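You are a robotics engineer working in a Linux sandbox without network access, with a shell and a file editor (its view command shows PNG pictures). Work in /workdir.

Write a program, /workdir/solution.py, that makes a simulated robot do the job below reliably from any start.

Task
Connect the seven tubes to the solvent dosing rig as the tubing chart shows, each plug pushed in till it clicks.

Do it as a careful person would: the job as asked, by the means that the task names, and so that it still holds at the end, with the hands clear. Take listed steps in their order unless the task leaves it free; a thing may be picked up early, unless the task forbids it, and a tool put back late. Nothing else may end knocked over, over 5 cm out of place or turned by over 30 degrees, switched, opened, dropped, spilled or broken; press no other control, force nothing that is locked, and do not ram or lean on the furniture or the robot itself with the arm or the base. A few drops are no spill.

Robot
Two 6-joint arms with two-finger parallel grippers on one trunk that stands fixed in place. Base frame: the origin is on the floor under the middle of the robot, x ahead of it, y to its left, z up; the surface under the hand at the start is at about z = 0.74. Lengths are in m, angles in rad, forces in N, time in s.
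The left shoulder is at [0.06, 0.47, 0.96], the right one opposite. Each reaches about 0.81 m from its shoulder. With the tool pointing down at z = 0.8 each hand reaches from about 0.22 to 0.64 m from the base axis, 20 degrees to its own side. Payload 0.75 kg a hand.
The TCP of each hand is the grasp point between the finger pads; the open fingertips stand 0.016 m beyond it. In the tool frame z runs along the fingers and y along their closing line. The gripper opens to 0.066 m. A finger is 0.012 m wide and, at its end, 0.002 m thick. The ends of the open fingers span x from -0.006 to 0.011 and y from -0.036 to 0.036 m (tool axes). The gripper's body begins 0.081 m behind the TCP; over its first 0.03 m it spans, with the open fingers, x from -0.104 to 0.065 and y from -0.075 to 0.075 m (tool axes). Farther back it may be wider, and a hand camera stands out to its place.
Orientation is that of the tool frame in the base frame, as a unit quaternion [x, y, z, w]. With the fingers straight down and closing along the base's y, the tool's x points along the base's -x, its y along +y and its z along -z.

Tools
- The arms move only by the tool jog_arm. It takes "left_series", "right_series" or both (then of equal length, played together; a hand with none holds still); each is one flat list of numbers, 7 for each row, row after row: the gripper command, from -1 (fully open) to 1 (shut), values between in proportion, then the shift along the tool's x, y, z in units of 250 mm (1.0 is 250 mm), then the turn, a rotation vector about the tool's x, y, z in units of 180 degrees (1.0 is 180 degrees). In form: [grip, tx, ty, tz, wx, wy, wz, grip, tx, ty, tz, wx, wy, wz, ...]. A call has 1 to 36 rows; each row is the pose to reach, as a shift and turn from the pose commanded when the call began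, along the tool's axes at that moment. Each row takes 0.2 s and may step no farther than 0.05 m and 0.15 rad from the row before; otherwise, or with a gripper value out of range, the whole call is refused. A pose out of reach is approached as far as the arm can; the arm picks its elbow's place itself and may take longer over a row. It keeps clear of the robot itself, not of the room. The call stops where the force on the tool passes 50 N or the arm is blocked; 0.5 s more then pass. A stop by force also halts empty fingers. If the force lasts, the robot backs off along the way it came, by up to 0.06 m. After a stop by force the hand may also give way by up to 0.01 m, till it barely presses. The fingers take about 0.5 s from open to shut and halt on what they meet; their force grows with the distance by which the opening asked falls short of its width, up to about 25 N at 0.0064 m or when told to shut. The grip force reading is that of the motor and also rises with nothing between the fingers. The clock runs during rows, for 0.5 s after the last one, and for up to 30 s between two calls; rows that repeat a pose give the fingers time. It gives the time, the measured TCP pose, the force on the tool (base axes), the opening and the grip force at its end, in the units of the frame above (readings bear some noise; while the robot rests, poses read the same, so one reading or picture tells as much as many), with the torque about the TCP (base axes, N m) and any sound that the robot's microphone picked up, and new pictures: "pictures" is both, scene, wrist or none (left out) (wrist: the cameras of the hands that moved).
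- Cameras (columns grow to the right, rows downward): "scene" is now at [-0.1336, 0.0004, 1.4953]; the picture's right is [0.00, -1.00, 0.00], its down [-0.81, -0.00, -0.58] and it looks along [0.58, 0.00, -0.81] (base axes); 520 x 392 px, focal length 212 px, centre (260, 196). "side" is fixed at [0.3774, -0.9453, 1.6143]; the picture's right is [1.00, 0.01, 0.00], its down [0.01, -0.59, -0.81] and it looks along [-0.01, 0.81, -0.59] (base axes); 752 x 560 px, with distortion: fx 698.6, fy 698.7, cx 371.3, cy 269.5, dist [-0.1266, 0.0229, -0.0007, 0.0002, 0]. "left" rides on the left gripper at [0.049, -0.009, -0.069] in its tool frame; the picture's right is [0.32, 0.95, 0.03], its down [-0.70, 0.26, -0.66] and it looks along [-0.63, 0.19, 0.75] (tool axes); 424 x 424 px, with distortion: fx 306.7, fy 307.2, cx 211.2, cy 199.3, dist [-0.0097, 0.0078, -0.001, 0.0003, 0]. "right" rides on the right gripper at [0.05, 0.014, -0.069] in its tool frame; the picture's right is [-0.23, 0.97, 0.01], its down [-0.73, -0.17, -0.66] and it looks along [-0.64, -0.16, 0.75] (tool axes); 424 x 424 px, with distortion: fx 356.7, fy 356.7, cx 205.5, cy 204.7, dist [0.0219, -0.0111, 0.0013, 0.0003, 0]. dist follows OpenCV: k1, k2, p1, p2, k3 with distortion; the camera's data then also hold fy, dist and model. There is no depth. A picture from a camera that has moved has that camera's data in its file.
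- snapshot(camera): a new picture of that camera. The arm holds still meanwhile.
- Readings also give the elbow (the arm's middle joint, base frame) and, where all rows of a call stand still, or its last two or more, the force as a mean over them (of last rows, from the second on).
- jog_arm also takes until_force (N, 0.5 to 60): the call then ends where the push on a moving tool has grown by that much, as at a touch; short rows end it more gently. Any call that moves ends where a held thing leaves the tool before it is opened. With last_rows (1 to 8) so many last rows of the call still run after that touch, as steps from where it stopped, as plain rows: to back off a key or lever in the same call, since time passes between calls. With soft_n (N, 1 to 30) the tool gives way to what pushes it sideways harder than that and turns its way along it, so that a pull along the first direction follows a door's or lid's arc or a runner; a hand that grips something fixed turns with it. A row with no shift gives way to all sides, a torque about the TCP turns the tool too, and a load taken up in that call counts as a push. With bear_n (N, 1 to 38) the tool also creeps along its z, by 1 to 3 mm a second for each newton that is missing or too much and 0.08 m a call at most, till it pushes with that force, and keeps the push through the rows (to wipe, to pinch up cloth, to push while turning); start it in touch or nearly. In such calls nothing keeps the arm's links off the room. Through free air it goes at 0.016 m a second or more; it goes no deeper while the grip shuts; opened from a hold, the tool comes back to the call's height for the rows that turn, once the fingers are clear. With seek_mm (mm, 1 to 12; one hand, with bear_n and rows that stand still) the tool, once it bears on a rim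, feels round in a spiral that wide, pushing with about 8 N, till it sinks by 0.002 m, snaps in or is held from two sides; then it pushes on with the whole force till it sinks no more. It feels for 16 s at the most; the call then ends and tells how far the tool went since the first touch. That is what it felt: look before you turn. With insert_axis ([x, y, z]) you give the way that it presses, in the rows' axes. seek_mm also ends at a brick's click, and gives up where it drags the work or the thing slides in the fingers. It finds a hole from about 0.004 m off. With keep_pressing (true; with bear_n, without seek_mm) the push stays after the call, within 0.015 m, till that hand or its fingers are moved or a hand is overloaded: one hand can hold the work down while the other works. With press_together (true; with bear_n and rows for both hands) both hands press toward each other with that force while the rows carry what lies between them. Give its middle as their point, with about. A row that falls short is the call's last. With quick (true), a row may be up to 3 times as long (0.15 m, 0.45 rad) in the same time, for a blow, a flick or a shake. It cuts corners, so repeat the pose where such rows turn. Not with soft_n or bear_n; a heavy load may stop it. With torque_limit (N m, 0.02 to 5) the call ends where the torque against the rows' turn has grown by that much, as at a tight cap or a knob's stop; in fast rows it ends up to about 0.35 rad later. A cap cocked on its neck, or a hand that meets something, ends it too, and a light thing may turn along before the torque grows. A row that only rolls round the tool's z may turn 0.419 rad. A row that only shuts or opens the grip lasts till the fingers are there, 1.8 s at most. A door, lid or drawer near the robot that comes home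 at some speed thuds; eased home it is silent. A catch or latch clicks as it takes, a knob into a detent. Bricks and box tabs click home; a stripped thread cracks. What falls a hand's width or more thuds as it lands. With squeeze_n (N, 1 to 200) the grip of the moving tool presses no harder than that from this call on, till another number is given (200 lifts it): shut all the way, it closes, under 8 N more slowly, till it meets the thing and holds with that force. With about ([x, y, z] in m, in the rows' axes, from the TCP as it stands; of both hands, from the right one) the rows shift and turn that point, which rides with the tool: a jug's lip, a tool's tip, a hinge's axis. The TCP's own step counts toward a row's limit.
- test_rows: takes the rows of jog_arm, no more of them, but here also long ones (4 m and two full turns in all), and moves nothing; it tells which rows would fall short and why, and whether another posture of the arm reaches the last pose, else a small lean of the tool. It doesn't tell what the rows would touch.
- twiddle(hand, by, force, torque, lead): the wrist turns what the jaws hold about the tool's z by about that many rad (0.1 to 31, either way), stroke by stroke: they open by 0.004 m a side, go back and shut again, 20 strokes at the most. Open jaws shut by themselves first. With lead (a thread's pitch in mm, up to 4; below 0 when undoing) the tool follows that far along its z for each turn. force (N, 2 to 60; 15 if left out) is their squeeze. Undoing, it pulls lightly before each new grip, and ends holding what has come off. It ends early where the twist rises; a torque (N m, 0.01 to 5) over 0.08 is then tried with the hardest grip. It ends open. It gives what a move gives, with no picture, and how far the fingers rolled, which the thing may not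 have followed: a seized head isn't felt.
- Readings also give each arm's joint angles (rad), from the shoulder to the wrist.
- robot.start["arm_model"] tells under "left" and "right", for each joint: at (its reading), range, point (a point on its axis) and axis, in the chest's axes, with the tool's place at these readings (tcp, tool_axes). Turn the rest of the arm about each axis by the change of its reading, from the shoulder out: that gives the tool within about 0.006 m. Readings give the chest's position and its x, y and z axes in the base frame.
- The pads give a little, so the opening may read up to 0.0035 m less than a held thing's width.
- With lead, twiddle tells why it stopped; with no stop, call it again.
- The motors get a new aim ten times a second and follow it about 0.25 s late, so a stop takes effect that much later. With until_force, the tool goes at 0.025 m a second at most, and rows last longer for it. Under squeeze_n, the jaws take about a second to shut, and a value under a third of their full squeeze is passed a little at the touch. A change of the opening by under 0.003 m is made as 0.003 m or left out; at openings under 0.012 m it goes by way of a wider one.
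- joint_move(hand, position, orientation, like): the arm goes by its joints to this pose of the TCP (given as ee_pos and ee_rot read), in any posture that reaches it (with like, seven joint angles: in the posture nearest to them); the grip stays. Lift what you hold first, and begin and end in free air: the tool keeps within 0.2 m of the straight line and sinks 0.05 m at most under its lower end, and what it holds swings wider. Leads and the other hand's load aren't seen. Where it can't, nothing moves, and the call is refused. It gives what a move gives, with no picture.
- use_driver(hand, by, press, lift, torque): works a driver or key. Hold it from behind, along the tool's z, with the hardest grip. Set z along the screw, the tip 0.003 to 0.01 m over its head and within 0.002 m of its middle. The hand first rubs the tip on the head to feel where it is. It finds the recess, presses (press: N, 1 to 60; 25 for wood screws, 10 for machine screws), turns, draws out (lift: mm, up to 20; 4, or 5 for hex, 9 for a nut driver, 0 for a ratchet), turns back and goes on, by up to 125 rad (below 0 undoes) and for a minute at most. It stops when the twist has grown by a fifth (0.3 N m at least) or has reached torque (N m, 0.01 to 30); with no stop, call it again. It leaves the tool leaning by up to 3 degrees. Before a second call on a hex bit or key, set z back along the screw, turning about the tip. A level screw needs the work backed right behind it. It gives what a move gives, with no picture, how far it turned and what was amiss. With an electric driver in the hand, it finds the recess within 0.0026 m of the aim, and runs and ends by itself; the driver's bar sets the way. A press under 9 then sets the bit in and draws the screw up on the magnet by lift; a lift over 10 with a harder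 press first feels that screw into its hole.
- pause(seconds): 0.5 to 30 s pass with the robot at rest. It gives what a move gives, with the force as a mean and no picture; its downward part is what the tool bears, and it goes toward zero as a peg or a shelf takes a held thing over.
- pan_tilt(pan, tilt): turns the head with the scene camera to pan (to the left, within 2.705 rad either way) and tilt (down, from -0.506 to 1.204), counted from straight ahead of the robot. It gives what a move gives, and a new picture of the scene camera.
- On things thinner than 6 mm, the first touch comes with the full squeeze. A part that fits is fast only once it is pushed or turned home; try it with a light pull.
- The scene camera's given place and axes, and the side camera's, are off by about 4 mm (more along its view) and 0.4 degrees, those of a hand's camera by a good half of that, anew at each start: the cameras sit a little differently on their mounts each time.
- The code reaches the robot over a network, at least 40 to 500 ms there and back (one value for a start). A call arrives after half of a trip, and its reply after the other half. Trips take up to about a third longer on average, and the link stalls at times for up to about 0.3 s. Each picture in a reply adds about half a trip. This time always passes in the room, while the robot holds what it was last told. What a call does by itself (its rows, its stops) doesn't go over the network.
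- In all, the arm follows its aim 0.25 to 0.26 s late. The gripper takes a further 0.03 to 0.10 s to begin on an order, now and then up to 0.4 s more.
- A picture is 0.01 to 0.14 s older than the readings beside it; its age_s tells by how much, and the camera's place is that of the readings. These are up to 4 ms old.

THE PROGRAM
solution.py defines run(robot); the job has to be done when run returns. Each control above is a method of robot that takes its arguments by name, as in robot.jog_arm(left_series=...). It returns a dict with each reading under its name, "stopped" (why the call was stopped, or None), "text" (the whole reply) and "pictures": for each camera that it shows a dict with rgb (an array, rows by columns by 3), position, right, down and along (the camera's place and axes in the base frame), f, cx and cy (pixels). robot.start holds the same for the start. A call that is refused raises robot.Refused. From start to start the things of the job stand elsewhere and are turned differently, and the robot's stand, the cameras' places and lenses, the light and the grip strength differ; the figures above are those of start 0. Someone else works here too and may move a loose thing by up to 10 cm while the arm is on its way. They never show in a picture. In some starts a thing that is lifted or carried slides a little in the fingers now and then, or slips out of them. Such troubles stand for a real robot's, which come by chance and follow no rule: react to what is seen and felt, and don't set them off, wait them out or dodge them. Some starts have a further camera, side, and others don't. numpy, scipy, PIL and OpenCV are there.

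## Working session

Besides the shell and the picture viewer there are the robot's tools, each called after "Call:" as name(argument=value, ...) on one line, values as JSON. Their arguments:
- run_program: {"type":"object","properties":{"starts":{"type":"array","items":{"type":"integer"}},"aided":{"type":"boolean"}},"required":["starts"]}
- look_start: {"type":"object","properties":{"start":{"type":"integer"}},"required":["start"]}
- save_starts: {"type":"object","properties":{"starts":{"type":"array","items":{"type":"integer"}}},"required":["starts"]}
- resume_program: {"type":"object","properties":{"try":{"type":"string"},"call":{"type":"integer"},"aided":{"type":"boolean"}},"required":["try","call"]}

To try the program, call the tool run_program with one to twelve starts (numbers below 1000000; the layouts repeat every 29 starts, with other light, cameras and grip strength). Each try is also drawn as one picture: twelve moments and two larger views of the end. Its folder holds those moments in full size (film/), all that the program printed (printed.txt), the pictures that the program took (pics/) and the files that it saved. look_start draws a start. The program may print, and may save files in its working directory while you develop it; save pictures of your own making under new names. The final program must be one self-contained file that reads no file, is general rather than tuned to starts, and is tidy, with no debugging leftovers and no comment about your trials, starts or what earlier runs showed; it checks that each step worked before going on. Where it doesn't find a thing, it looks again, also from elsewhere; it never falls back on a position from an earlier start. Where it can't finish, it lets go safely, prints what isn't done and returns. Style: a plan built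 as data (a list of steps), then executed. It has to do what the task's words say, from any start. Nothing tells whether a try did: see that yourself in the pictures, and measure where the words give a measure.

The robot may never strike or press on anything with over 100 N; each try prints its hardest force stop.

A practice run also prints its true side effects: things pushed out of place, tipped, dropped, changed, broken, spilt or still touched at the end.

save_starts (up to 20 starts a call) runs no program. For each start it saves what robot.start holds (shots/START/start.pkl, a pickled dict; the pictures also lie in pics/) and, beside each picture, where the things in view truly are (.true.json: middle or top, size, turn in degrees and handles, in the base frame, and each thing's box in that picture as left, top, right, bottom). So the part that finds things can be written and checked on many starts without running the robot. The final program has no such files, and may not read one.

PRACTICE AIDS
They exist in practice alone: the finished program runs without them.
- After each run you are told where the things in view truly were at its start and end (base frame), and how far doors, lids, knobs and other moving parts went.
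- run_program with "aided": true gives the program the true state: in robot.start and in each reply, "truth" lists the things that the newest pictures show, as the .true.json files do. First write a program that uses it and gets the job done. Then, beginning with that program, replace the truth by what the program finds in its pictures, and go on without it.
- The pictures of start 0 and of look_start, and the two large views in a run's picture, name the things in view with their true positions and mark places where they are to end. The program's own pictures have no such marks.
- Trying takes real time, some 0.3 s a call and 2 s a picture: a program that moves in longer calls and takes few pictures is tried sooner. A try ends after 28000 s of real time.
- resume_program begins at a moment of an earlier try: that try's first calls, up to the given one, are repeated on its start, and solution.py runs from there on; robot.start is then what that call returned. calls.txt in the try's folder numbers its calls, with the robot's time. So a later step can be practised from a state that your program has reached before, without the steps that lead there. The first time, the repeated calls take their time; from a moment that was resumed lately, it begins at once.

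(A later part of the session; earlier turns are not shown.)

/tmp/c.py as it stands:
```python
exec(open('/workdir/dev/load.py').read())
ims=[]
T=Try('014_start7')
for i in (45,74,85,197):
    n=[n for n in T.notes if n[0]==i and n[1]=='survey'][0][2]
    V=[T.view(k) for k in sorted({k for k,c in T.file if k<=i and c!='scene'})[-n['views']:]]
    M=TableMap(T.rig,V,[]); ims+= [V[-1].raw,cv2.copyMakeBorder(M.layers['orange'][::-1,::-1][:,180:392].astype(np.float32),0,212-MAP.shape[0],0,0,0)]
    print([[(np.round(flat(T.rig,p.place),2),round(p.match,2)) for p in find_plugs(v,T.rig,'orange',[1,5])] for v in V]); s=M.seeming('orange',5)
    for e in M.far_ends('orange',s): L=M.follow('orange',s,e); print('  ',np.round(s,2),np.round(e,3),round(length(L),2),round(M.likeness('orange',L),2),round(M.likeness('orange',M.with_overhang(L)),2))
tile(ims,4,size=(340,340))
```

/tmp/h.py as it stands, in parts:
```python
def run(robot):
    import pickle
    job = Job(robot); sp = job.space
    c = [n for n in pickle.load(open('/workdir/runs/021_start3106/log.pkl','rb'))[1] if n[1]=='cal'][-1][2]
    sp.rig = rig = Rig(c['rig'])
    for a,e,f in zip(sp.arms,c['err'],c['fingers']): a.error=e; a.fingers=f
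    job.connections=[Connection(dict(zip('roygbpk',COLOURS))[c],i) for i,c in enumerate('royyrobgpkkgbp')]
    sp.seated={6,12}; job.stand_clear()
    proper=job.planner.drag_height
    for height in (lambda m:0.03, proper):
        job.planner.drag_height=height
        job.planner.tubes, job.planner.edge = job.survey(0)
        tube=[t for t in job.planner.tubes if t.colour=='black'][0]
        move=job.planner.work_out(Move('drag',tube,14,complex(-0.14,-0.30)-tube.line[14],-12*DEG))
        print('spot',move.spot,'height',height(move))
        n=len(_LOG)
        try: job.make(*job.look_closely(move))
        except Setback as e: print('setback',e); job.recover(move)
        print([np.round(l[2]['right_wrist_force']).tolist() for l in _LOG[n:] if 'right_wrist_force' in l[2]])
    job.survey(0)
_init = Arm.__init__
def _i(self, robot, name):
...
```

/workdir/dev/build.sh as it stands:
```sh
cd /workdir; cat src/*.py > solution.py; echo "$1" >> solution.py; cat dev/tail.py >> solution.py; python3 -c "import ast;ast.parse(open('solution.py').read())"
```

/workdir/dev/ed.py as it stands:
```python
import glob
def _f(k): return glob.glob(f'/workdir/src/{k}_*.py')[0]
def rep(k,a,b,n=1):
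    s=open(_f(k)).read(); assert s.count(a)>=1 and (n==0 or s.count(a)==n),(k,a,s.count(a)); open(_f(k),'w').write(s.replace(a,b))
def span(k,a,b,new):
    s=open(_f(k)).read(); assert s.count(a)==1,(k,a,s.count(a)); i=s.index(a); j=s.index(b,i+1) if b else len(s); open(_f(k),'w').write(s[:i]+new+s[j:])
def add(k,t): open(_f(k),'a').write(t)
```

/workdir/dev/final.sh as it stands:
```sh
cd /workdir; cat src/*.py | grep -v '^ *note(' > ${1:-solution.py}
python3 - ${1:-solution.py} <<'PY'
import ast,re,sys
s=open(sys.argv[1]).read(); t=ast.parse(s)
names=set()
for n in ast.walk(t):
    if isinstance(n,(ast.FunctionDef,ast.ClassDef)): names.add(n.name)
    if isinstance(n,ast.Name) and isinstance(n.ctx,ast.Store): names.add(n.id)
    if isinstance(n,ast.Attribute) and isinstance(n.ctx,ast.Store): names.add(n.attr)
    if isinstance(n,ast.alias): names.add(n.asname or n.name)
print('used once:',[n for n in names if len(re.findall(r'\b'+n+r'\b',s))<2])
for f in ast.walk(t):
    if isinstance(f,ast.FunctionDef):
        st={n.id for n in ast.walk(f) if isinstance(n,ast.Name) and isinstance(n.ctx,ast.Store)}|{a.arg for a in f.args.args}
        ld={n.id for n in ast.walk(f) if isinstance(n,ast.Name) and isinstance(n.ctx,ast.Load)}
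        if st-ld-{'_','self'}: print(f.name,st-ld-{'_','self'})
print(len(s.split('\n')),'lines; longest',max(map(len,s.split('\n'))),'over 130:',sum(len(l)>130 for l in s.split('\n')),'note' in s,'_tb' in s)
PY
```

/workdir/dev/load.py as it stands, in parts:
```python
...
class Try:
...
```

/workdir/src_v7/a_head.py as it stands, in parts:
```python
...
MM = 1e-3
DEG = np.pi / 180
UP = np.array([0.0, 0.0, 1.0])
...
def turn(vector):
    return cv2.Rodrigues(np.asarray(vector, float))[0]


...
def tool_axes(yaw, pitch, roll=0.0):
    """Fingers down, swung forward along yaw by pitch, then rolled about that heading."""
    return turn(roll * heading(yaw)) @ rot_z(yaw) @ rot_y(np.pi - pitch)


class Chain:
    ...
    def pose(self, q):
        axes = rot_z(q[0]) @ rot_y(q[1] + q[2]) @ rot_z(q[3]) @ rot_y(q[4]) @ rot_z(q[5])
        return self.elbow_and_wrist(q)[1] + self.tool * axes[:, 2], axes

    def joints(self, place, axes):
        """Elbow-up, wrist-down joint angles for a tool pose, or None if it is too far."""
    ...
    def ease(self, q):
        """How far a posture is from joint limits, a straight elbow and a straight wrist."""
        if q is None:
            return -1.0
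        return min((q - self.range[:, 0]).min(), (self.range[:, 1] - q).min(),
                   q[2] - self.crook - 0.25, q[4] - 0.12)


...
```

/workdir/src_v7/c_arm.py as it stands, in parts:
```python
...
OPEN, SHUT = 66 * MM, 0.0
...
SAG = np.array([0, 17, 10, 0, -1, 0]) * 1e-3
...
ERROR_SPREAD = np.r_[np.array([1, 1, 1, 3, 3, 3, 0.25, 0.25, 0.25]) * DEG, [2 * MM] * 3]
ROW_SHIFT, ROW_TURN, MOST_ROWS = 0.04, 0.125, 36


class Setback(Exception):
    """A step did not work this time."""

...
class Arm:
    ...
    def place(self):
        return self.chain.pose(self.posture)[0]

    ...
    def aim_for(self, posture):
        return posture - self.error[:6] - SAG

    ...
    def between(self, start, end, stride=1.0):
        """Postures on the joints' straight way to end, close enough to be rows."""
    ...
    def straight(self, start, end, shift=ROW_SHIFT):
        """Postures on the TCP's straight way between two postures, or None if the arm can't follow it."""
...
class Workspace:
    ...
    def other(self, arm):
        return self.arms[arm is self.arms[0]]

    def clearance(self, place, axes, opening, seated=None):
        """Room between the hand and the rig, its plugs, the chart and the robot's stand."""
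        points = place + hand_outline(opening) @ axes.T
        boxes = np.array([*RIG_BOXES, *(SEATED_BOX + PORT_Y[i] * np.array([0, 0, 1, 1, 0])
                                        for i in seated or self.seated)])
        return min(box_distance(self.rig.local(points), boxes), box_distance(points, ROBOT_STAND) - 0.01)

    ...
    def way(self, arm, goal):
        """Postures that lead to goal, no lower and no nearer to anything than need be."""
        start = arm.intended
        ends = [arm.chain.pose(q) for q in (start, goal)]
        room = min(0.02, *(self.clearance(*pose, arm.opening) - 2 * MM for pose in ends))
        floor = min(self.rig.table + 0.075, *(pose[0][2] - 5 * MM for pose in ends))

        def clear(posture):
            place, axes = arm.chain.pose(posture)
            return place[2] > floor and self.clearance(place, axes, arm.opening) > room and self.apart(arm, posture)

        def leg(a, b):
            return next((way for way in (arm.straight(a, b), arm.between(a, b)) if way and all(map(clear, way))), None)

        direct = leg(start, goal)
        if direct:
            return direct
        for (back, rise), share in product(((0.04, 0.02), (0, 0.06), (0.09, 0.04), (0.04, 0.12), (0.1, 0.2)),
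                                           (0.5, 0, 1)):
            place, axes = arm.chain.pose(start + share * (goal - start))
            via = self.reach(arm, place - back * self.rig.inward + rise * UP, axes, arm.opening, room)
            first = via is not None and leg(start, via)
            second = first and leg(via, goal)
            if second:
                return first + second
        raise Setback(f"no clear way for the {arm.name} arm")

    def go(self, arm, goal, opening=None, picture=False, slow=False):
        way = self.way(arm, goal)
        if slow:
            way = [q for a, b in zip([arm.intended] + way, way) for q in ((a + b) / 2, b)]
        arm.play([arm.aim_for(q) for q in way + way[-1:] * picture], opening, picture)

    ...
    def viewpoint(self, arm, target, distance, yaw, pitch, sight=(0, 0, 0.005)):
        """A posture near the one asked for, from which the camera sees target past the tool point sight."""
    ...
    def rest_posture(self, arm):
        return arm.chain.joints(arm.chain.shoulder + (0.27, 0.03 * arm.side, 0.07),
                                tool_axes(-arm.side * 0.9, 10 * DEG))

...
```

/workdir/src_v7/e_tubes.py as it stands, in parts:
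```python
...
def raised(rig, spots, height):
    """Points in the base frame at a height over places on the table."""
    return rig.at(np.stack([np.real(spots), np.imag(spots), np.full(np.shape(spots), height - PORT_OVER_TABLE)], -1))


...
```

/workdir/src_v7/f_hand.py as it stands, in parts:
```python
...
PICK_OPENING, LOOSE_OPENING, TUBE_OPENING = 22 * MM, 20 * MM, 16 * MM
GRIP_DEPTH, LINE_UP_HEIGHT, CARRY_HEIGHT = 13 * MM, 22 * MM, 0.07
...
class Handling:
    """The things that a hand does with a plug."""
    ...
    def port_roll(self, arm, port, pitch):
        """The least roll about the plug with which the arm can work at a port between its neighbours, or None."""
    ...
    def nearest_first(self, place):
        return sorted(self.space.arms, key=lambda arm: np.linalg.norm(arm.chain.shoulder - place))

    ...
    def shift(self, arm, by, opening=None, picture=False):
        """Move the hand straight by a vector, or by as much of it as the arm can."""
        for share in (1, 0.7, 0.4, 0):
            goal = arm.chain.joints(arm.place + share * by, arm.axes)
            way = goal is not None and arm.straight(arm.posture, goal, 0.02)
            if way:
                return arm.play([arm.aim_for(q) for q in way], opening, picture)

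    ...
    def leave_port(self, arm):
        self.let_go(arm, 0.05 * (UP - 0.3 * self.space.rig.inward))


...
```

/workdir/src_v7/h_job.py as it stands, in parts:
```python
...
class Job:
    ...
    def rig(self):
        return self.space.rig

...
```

View /workdir/v/a1.png

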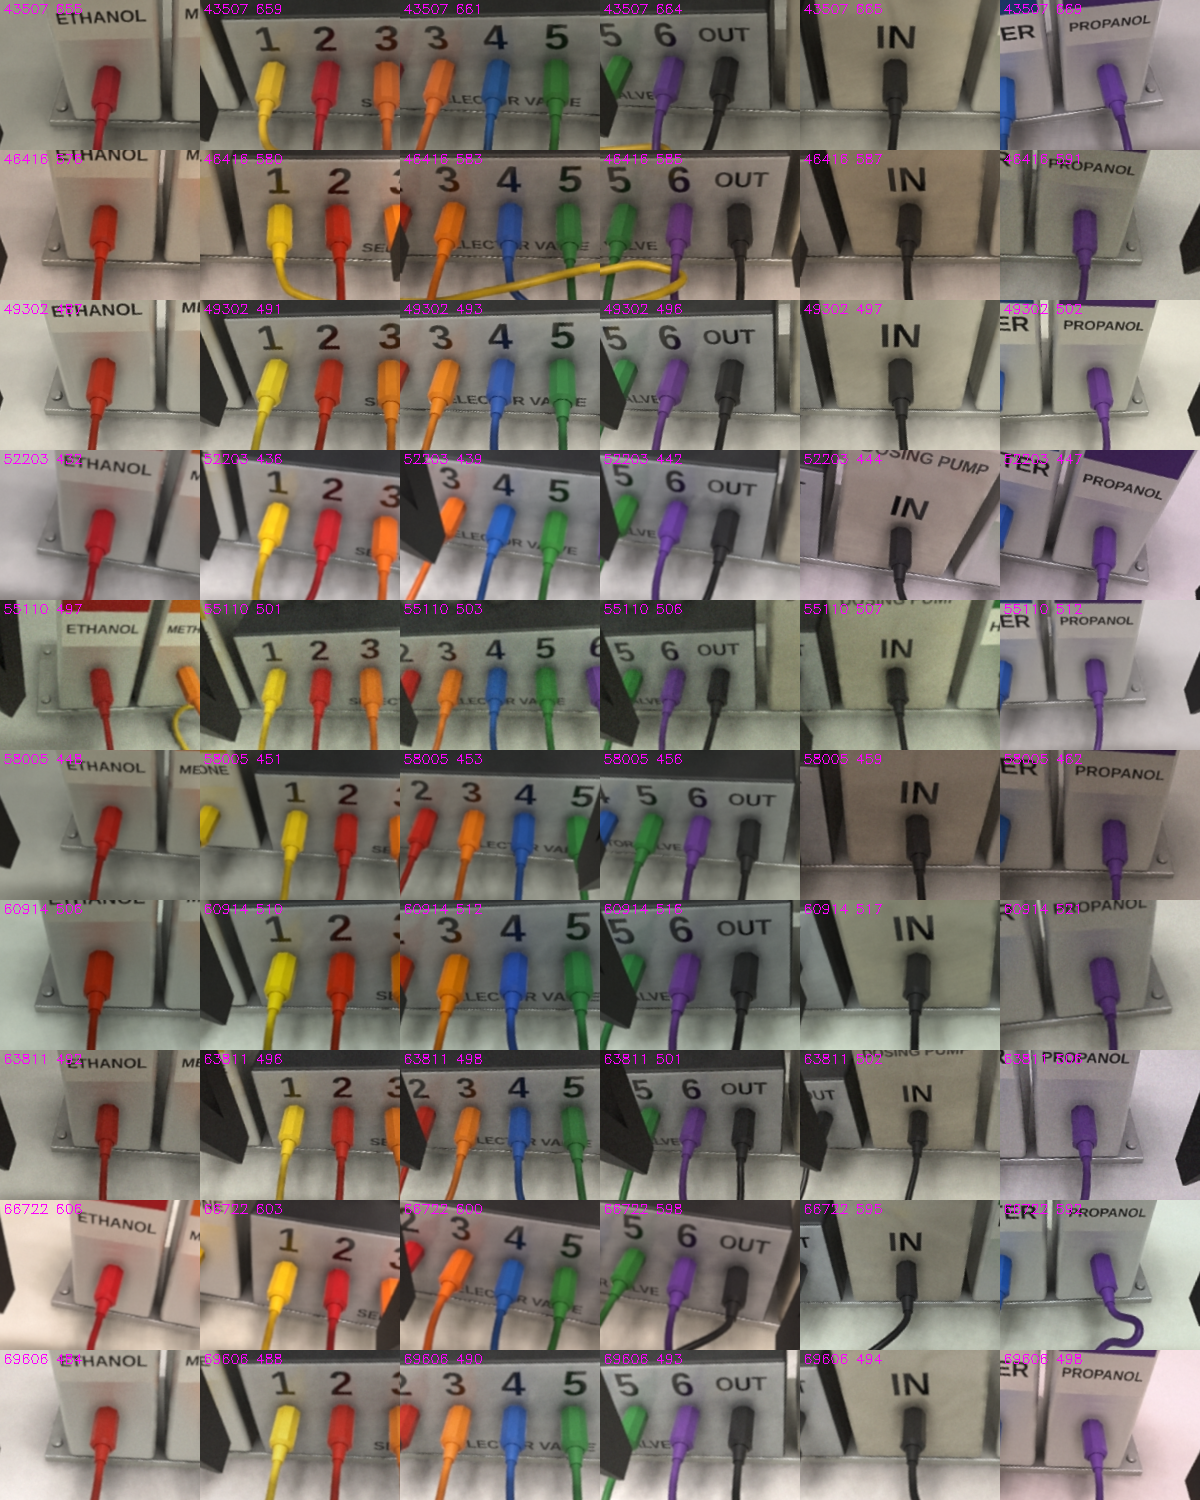

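View /workdir/v/a2.png

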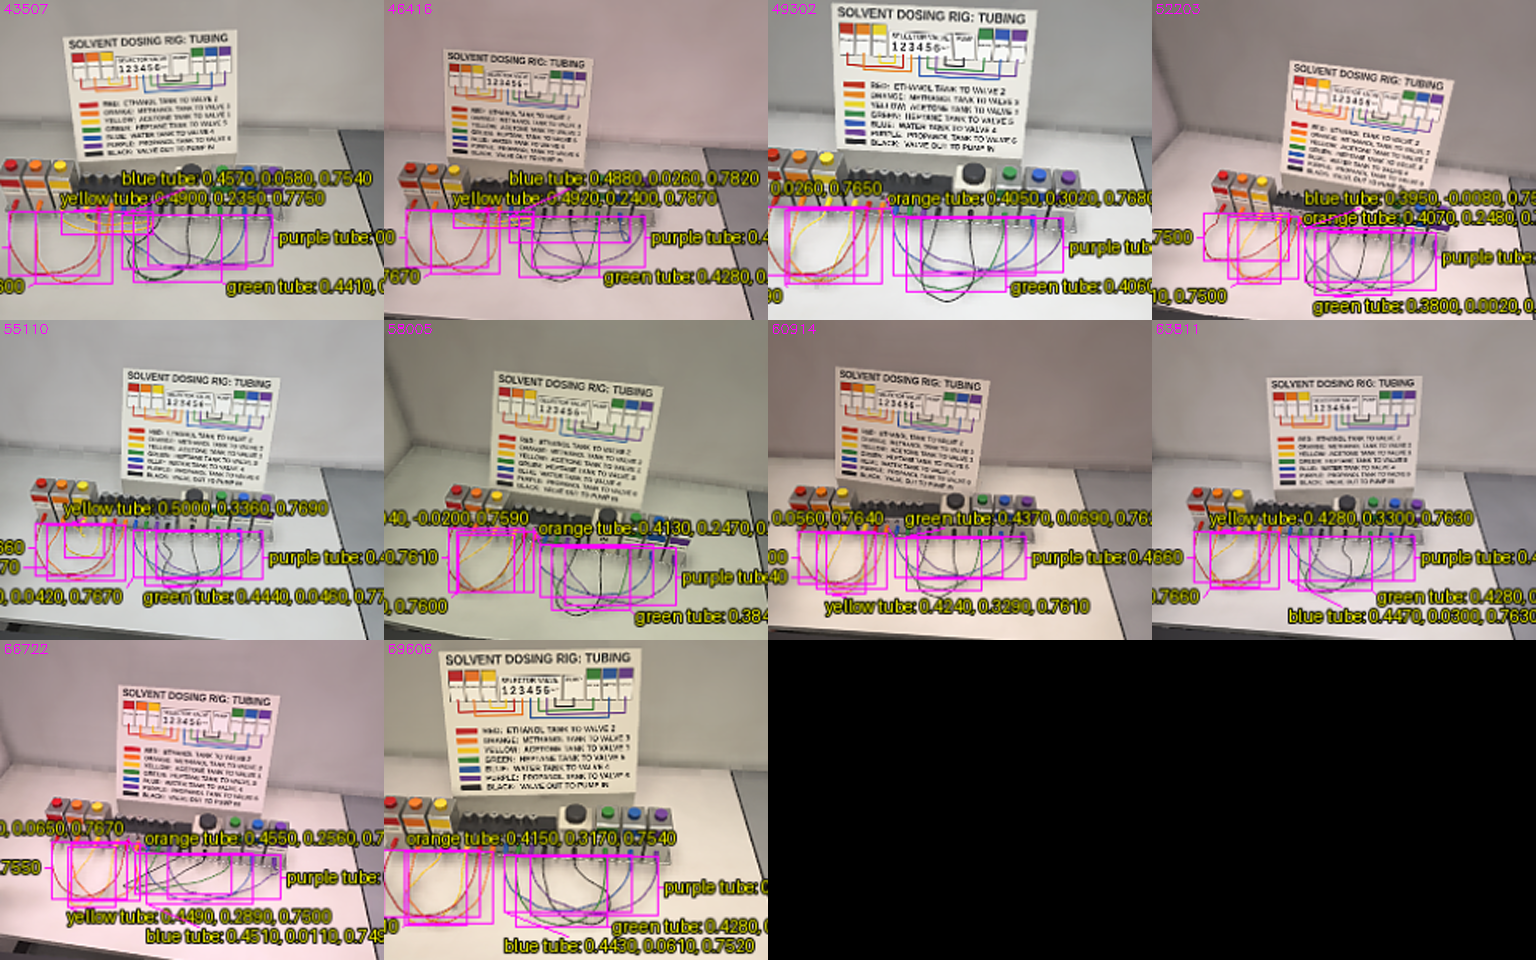

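```bash
cd /workdir; cat > /tmp/a.py <<'E'
exec(open('dev/load.py').read())
from multiprocessing import Pool
def one(name):
    t=Try(name); sp=t.sp; H=Handling(sp); rig=t.rig; rng=np.random.default_rng(1); out=[]; n=0
    for arm in sp.arms:
        o=sp.other(arm); o.q=sp.rest_posture(o)-o.error[:6]
        goals=[sp.viewpoint(arm,raised(rig,complex(x,0.035+0.285*arm.side),0),0.47,rig.yaw-(1.5-tu)*arm.side,-22*DEG,sight=(-0.02,0,0.017)) for x,tu in ((-0.15,0),(-0.11,0.3),(-0.19,-0.3))]
        for port,pitch in product(range(14),np.array([22,28,34,42,50])*DEG):
            sp.seated=set(range(14)); roll=H.port_roll(arm,port,pitch)
            if roll is None: continue
            axes=tool_axes(rig.yaw,pitch,roll)
            q=arm.chain.joints(rig.port(port)-13*MM*rig.inward-GRIP_DEPTH*axes[:,2]+0.05*(UP-0.3*rig.inward)+rng.normal(0,2e-3,3),axes)
            if q is None: continue
            arm.aim=arm.aim_for(q); arm.q=q-arm.error[:6]; arm.opening=LOOSE_OPENING; n+=1
            def ok(g):
                try: sp.way(arm,g() if callable(g) else g); return True
                except Setback: return False
            if not any(ok(g) for g in goals):
                views=[ok(lambda: sp.viewpoint(arm,rig.port(p)-0.015*rig.inward,0.18,rig.yaw,10*DEG)) for p in range(14) if H.nearest_first(rig.port(p))[0] is arm]
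                out.append((name,arm.name,port,round(pitch/DEG),'rest',ok(sp.rest_posture(arm)),'views',''.join('01'[v] for v in views),'clear',round(sp.clearance(*arm.chain.pose(q),arm.opening)*1e3,1)))
    return n,out
names=[os.path.basename(d) for d in sorted(glob.glob('runs/016_*')+glob.glob('runs/015_*')+glob.glob('runs/021_*'))]
with Pool(4) as p: R=p.map(one,names)
print(sum(r[0] for r in R),'poses;',sum(len(r[1]) for r in R),'without a way to the survey')
for o in [o for r in R for o in r[1]][:20]: print(*o)
E
timeout 560 python3 /tmp/a.py
```

```text
1866 poses; 2 without a way to the survey
016_start326 left 0 42 rest False views 11000000000 clear 22.7
021_start3106 left 0 42 rest False views 1110000000 clear 22.6
```

```bash
cd /workdir; cat > /tmp/b.py <<'E'
exec(open('dev/load.py').read())
t=Try('021_start3106'); sp=t.sp; H=Handling(sp); rig=t.rig; arm=sp.arms[0]; o=sp.arms[1]; o.q=sp.rest_posture(o)-o.error[:6]; sp.seated=set(range(14))
goal=sp.viewpoint(arm,raised(rig,complex(-0.15,0.32),0),0.47,rig.yaw-1.5,-22*DEG,sight=(-0.02,0,0.017))
for pitch in (34,38,42,46):
    roll=H.port_roll(arm,0,pitch*DEG)
    if roll is None: print(pitch,None); continue
    axes=tool_axes(rig.yaw,pitch*DEG,roll); p=rig.port(0)-13*MM*rig.inward-GRIP_DEPTH*axes[:,2]+0.05*(UP-0.3*rig.inward)
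    q=arm.chain.joints(p,axes); print(pitch,round(roll/DEG),q,round(arm.chain.ease(q),2),'goal',goal)
    if pitch==42:
        print('straight',arm.straight(q,goal) is not None,'joint way clearance',[round(sp.clearance(*arm.chain.pose(w),0.02)*1e3) for w in arm.between(q,goal)][:12],[round((arm.chain.pose(w)[0][2]-rig.table)*1e3) for w in arm.between(q,goal)][:12])
        for back,rise in ((0.04,0.02),(0,0.06),(0.09,0.04),(0.04,0.12)):
            v=arm.chain.joints(p-back*rig.inward+rise*UP,axes); print(back,rise,v,round(arm.chain.ease(v),2))
E
python3 /tmp/b.py; grep -n "def ease" -A10 src/a_head.py; grep -n "def tool_axes" -A6 src/a_head.py
```

```text
34 7 [-0.292  0.336  2.069  0.891  0.252 -0.949] 0.13 goal [-0.085 -0.167  1.685  0.385  1.633  1.559]
38 7 [-0.295  0.331  2.122  1.366  0.206 -1.425] 0.09 goal [-0.085 -0.167  1.685  0.385  1.633  1.559]
42 0 [-0.24   0.324  2.181  2.434  0.121 -2.525] 0.0 goal [-0.085 -0.167  1.685  0.385  1.633  1.559]
straight False joint way clearance [11, 2, 5, 8, 26, 44, 61, 79, 96, 104, 111, 121] [119, 135, 151, 167, 182, 198, 212, 227, 240, 253, 265, 276]
0.04 0.02 [-0.256  0.177  2.324  2.345  0.125 -2.449] 0.01
0 0.06 [-0.24   0.166  2.142  0.649  0.13  -0.733] 0.01
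0.09 0.04 [-0.284 -0.011  2.488  2.093  0.125 -2.217] 0.0
0.04 0.12 [-0.256 -0.077  2.207  0.311  0.296 -0.398] 0.18
46 7 [-0.299  0.341  2.214  2.321  0.291 -2.379] 0.17 goal [-0.085 -0.167  1.685  0.385  1.633  1.559]
124:    def ease(self, q):
125-        """How far a posture is from joint limits, a straight elbow and a straight wrist."""
126-        if q is None:
127-            return -1.0
128-        return min((q - self.range[:, 0]).min(), (self.range[:, 1] - q).min(),
129-                   q[2] - self.crook - 0.25, q[4] - 0.12)
130-
131-
132-# ------------------------------------------------------------------- pictures
133-
134-def ramp(x, low, high):
65:def tool_axes(yaw, pitch, roll=0.0):
66-    """Fingers down, swung forward along yaw by pitch, then rolled about that heading."""
67-    return turn(roll * heading(yaw)) @ rot_z(yaw) @ rot_y(np.pi - pitch)
68-
69-
70-class Chain:
71-    """Closed-form kinematics of one arm, with the mirrored joints' signs folded in."""
```

```bash
cd /workdir; sed -i 's/product(range(14),np.array(\[22,28,34,42,50\])\*DEG)/product((0,1,2,3,5,11,12,13),np.arange(30,57,1.5)*DEG)/; s/rng.normal(0,2e-3,3)/rng.normal(0,4e-3,3)/; s/\[:20\]/[:6]/' /tmp/a.py; echo before; timeout 270 python3 /tmp/a.py
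cat > /tmp/e.py <<'E'
exec(open('dev/ed.py').read())
rep('c','''        for (back, rise), share in product(((0.04, 0.02), (0, 0.06), (0.09, 0.04), (0.04, 0.12), (0.1, 0.2)),
                                           (0.5, 0, 1)):
''','''        for (back, rise), share in product(DETOURS, (0.5, 0, 1)):
''')
rep('c','''ROW_SHIFT, ROW_TURN, MOST_ROWS = 0.04, 0.125, 36
''','''ROW_SHIFT, ROW_TURN, MOST_ROWS = 0.04, 0.125, 36

# Detours, as (back from the rig, up); the last ones lead out of postures with a nearly straight wrist.
DETOURS = ((0.04, 0.02), (0, 0.06), (0.09, 0.04), (0.04, 0.12), (0.1, 0.2), (0.07, 0), (0.05, -0.02))
''')
E
python3 /tmp/e.py; echo after; timeout 290 python3 /tmp/a.py
```

```text
before
3604 poses; 1 without a way to the survey
021_start4335 left 1 42 rest False views 11111000000 clear 22.4
after
3604 poses; 0 without a way to the survey
```

```bash
cd /workdir; sed -e 's/np.arange(30,57,1.5)\*DEG/np.repeat(np.arange(36,56,1.0),25)*DEG/; s/if q is None: continue/if q is None or q[4]>0.19 or abs(q[3])<1.5: continue/; s/\[:6\]/[:3]/; s/^from multiprocessing import Pool/from multiprocessing import Pool\nDETOURS=DETOURS[:int(sys.argv[1])]/' /tmp/a.py > /tmp/c.py; echo before; timeout 270 python3 /tmp/c.py 5; echo after; timeout 290 python3 /tmp/c.py 7
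```

```text
before
aftermultiprocessing.pool.RemoteTraceback: 
"""
Traceback (most recent call last):
  File "/tmp/c.py", line 7, in one
    o=sp.other(arm); o.q=sp.rest_posture(o)-o.error[:3]
                         ~~~~~~~~~~~~~~~~~~^~~~~~~~~~~~
ValueError: operands could not be broadcast together with shapes (6,) (3,) 
"""

The above exception was the direct cause of the following exception:

Traceback (most recent call last):
  File "/tmp/c.py", line 24, in <module>
    with Pool(4) as p: R=p.map(one,names)
                         ~~~~~^^^^^^^^^^^
ValueError: operands could not be broadcast together with shapes (6,) (3,) 
multiprocessing.pool.RemoteTraceback: 
"""
Traceback (most recent call last):
  File "/tmp/c.py", line 7, in one
    o=sp.other(arm); o.q=sp.rest_posture(o)-o.error[:3]
                         ~~~~~~~~~~~~~~~~~~^~~~~~~~~~~~
ValueError: operands could not be broadcast together with shapes (6,) (3,) 
"""

The above exception was the direct cause of the following exception:

Traceback (most recent call last):
  File "/tmp/c.py", line 24, in <module>
    with Pool(4) as p: R=p.map(one,names)
                         ~~~~~^^^^^^^^^^^
ValueError: operands could not be broadcast together with shapes (6,) (3,) 
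```

```bash
cd /workdir; cat > /tmp/c.py <<'E'
exec(open('dev/load.py').read())
from multiprocessing import Pool
ALL=DETOURS
def one(name):
    global DETOURS
    t=Try(name); sp=t.sp; H=Handling(sp); rig=t.rig; rng=np.random.default_rng(1); out=[]
    for arm in sp.arms:
        o=sp.other(arm); o.q=sp.rest_posture(o)-o.error[:6]
        goals=[sp.viewpoint(arm,raised(rig,complex(x,0.035+0.285*arm.side),0),0.47,rig.yaw-(1.5-tu)*arm.side,-22*DEG,sight=(-0.02,0,0.017)) for x,tu in ((-0.15,0),(-0.11,0.3),(-0.19,-0.3))]
        def put(q): arm.aim=arm.aim_for(q); arm.q=q-arm.error[:6]
        arm.play=lambda aims,*a: put(aims[-1]+SAG+arm.error[:6])
        for port,pitch in product(range(14),np.repeat(np.arange(30,57,1.0),3)*DEG):
            sp.seated=set(range(14)); roll=H.port_roll(arm,port,pitch)
            if roll is None: continue
            axes=tool_axes(rig.yaw,pitch,roll)@turn(rng.normal(0,0.015,3))
            q=arm.chain.joints(rig.port(port)-13*MM*rig.inward-GRIP_DEPTH*axes[:,2]+rng.normal(0,1.5e-3,3),axes)
            if q is None or q[4]>0.3: continue
            put(q); arm.opening=LOOSE_OPENING; z=arm.place[2]; H.shift(arm,0.05*(UP-0.3*rig.inward)); rose=round((arm.place[2]-z)*1e3)
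            def ok(g):
                try: sp.way(arm,g); return True
                except Setback: return False
            r=[]
            for DETOURS in (ALL[:5],ALL): r.append(any(ok(g) for g in goals))
            out.append((rose,*r,name,arm.name,port,round(pitch/DEG)))
    return out
names=[os.path.basename(d) for d in sorted(glob.glob('runs/016_*')+glob.glob('runs/015_*')+glob.glob('runs/021_*'))]
with Pool(4) as p: R=sum(p.map(one,names),[])
print(len(R),'poses; (rose mm, way before, way after):',Counter(r[:3] for r in R))
print([r for r in R if not r[2]][:8]); print('pitches of low rises',Counter((r[0],r[-1]//3*3) for r in R if r[0]<30))
E
timeout 560 python3 /tmp/c.py
```

```text
2511 poses; (rose mm, way before, way after): Counter({(50, True, True): 2497, (50, False, True): 13, (35, True, True): 1})
[]
pitches of low rises Counter()
```

```bash
cd /workdir; python3 - <<'E'
s=open('/tmp/h.py').read()
i=s.index("    proper=job"); j=s.index("_init = Arm")
body='''    global DETOURS
    ALL=DETOURS; arm=sp.arms[0]; H=job.hands
    goal=sp.viewpoint(arm,raised(rig,complex(-0.15,0.32),0),0.47,rig.yaw-1.5,-22*DEG,sight=(-0.02,0,0.017))
    for pitch in (40,41,42,43):
        axes=tool_axes(rig.yaw,pitch*DEG,H.port_roll(arm,0,pitch*DEG) or 0.0)
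        p=rig.port(0)-13*MM*rig.inward-GRIP_DEPTH*axes[:,2]
        try:
            sp.go(arm,arm.chain.joints(p-0.035*rig.inward+0.02*UP,axes),LOOSE_OPENING,slow=True); sp.go(arm,arm.chain.joints(p,axes),slow=True)
            H.leave_port(arm)
            DETOURS=ALL[:5]
            try: sp.way(arm,goal); old=True
            except Setback: old=False
            DETOURS=ALL; q=arm.posture
            sp.go(arm,goal,OPEN)
            print(pitch,'from',np.round(q,2),'old way',old,'miss',np.round(abs(arm.posture-goal).max(),3),arm.force)
        except Setback as e: print(pitch,e); DETOURS=ALL
'''
open('/tmp/h2.py','w').write(s[:i]+body+s[j:])
E
bash dev/build.sh "$(cat /tmp/h2.py)"
```

```text
(no output)
```

Call:
resume_program(try="021_start3106", call=106, aided=true)

```text
start 3106: the program ran to its end; ended at 390 s after 30 calls; force stops 0; side effects: none; picture: runs/025_start3106/film.png
truly, at the start (base frame, m): red tube middle [0.349, 0.121, 0.734]; red tube plug middle [0.378, 0.348, 0.737], turned -8.0 degrees; red tube plug middle [0.361, -0.107, 0.737], turned 13.0 degrees; orange tube middle [0.226, 0.049, 0.734]; orange tube plug middle [0.252, 0.278, 0.737], turned -6.0 degrees; orange tube plug middle [0.201, -0.181, 0.737], turned -6.0 degrees; yellow tube middle [0.456, 0.165, 0.734]; yellow tube plug middle [0.489, 0.392, 0.737], turned -4.0 degrees; yellow tube plug middle [0.462, -0.059, 0.737], turned 13.0 degrees; green tube middle [0.29, 0.047, 0.734]; green tube plug middle [0.332, 0.273, 0.737], turned -11.0 degrees; green tube plug middle [0.302, -0.173, 0.737], turned 33.0 degrees; blue tube middle [0.41, 0.059, 0.735]; blue tube plug middle [0.514, 0.221, 0.738], turned -61.0 degrees; blue tube plug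 middle [0.364, -0.15, 0.738], turned -37.0 degrees; purple tube middle [0.271, 0.17, 0.734]
truly, at the end (base frame, m): red tube middle [0.349, 0.121, 0.734]; red tube plug middle [0.378, 0.348, 0.737], turned -8.0 degrees; red tube plug middle [0.361, -0.107, 0.737], turned 13.0 degrees; orange tube middle [0.226, 0.049, 0.734]; orange tube plug middle [0.252, 0.278, 0.737], turned -6.0 degrees; orange tube plug middle [0.201, -0.181, 0.737], turned -6.0 degrees; yellow tube middle [0.456, 0.165, 0.734]; yellow tube plug middle [0.489, 0.392, 0.737], turned -4.0 degrees; yellow tube plug middle [0.462, -0.059, 0.737], turned 13.0 degrees; green tube middle [0.289, 0.047, 0.734]; green tube plug middle [0.332, 0.273, 0.737], turned -11.0 degrees; green tube plug middle [0.302, -0.173, 0.737], turned 30.0 degrees; blue tube middle [0.395, -0.007, 0.751]; blue tube plug middle [0.506, 0.116, 0.774], turned -96.0 degrees; blue tube plug middle [0.471, -0.166, 0.774], turned 83.0 degrees; purple tube middle [0.257, -0.056, 0.734]
40 from [-0.3   0.33  2.14  1.64  0.2  -1.7 ] old way True miss 0.012 [0.2, -0.5, -1.6]
41 from [-0.3   0.33  2.15  1.78  0.21 -1.85] old way True miss 0.007 [-0.9, -0.3, -2.1]
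42 from [-0.24  0.32  2.17  2.51  0.11 -2.6 ] old way True miss 0.009 [-0.1, 0.2, -1.9]
43 from [-0.24  0.32  2.18  2.57  0.14 -2.66] old way True miss 0.015 [-0.4, 0.1, -2.0]
```

```bash
cd /workdir; bash dev/final.sh; rm -rf src_v8; cp -r src src_v8; cp solution.py dev/final_v8.py; diff dev/final_v7.py solution.py; md5sum solution.py
```

```text
used once: ['__str__']
1989 lines; longest 120 over 130: 0 False False
316a317,319
> # Detours, as (back from the rig, up); the last ones lead out of postures with a nearly straight wrist.
> DETOURS = ((0.04, 0.02), (0, 0.06), (0.09, 0.04), (0.04, 0.12), (0.1, 0.2), (0.07, 0), (0.05, -0.02))
> 
530,531c533
<         for (back, rise), share in product(((0.04, 0.02), (0, 0.06), (0.09, 0.04), (0.04, 0.12), (0.1, 0.2)),
<                                            (0.5, 0, 1)):
---
>         for (back, rise), share in product(DETOURS, (0.5, 0, 1)):
5a85ff464fc6efe693916a459ed9d529  solution.py
```

```bash
cd /workdir; sed -e 's/for pitch in (40,41,42,43):/for pitch,only in ((42,ALL[5:6]),(43,ALL[6:])):/; s/DETOURS=ALL\[:5\]/DETOURS=()/; s/DETOURS=ALL; q=arm.posture/DETOURS=only; q=arm.posture/; s/old way/direct way/; s/sp.go(arm,goal,OPEN)/sp.go(arm,goal,OPEN); DETOURS=ALL/' /tmp/h2.py > /tmp/h3.py; bash dev/build.sh "$(cat /tmp/h3.py)"
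```

```text
(no output)
```

Call:
resume_program(try="021_start3106", call=106, aided=true)

```text
start 3106: the program ran to its end; ended at 350 s after 19 calls; force stops 0; side effects: none; picture: runs/026_start3106/film.png
truly, at the start (base frame, m): red tube middle [0.349, 0.121, 0.734]; red tube plug middle [0.378, 0.348, 0.737], turned -8.0 degrees; red tube plug middle [0.361, -0.107, 0.737], turned 13.0 degrees; orange tube middle [0.226, 0.049, 0.734]; orange tube plug middle [0.252, 0.278, 0.737], turned -6.0 degrees; orange tube plug middle [0.201, -0.181, 0.737], turned -6.0 degrees; yellow tube middle [0.456, 0.165, 0.734]; yellow tube plug middle [0.489, 0.392, 0.737], turned -4.0 degrees; yellow tube plug middle [0.462, -0.059, 0.737], turned 13.0 degrees; green tube middle [0.29, 0.047, 0.734]; green tube plug middle [0.332, 0.273, 0.737], turned -11.0 degrees; green tube plug middle [0.302, -0.173, 0.737], turned 33.0 degrees; blue tube middle [0.41, 0.059, 0.735]; blue tube plug middle [0.514, 0.221, 0.738], turned -61.0 degrees; blue tube plug middle [0.364, -0.15, 0.738], turned -37.0 degrees; purple tube middle [0.271, 0.17, 0.734]
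truly, at the end (base frame, m): red tube middle [0.349, 0.121, 0.734]; red tube plug middle [0.378, 0.348, 0.737], turned -8.0 degrees; orange tube middle [0.226, 0.049, 0.734]; orange tube plug middle [0.252, 0.278, 0.737], turned -6.0 degrees; orange tube plug middle [0.201, -0.181, 0.737], turned -6.0 degrees; yellow tube middle [0.456, 0.165, 0.734]; yellow tube plug middle [0.489, 0.392, 0.737], turned -4.0 degrees; yellow tube plug middle [0.462, -0.059, 0.737], turned 13.0 degrees; green tube middle [0.289, 0.047, 0.734]; green tube plug middle [0.332, 0.273, 0.737], turned -11.0 degrees; blue tube middle [0.395, -0.007, 0.751]; blue tube plug middle [0.506, 0.116, 0.774], turned -96.0 degrees; blue tube plug middle [0.471, -0.166, 0.774], turned 83.0 degrees; purple tube middle [0.257, -0.056, 0.734]; purple tube plug middle [0.289, 0.171, 0.737], turned -11.0 degrees; purple tube plug middle [0.282, -0.277, 0.737], turned 28.0 degrees
42 from [-0.24  0.32  2.17  2.46  0.12 -2.55] direct way False miss 0.011 [-0.3, 0.3, -1.8]
43 from [-0.24  0.33  2.18  2.59  0.14 -2.68] direct way False miss 0.009 [0.3, -0.4, -2.8]
```

```bash
cd /workdir; bash dev/final.sh; md5sum solution.py dev/final_v8.py
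```

```text
used once: ['__str__']
1989 lines; longest 120 over 130: 0 False False
5a85ff464fc6efe693916a459ed9d529  solution.py
5a85ff464fc6efe693916a459ed9d529  dev/final_v8.py
```

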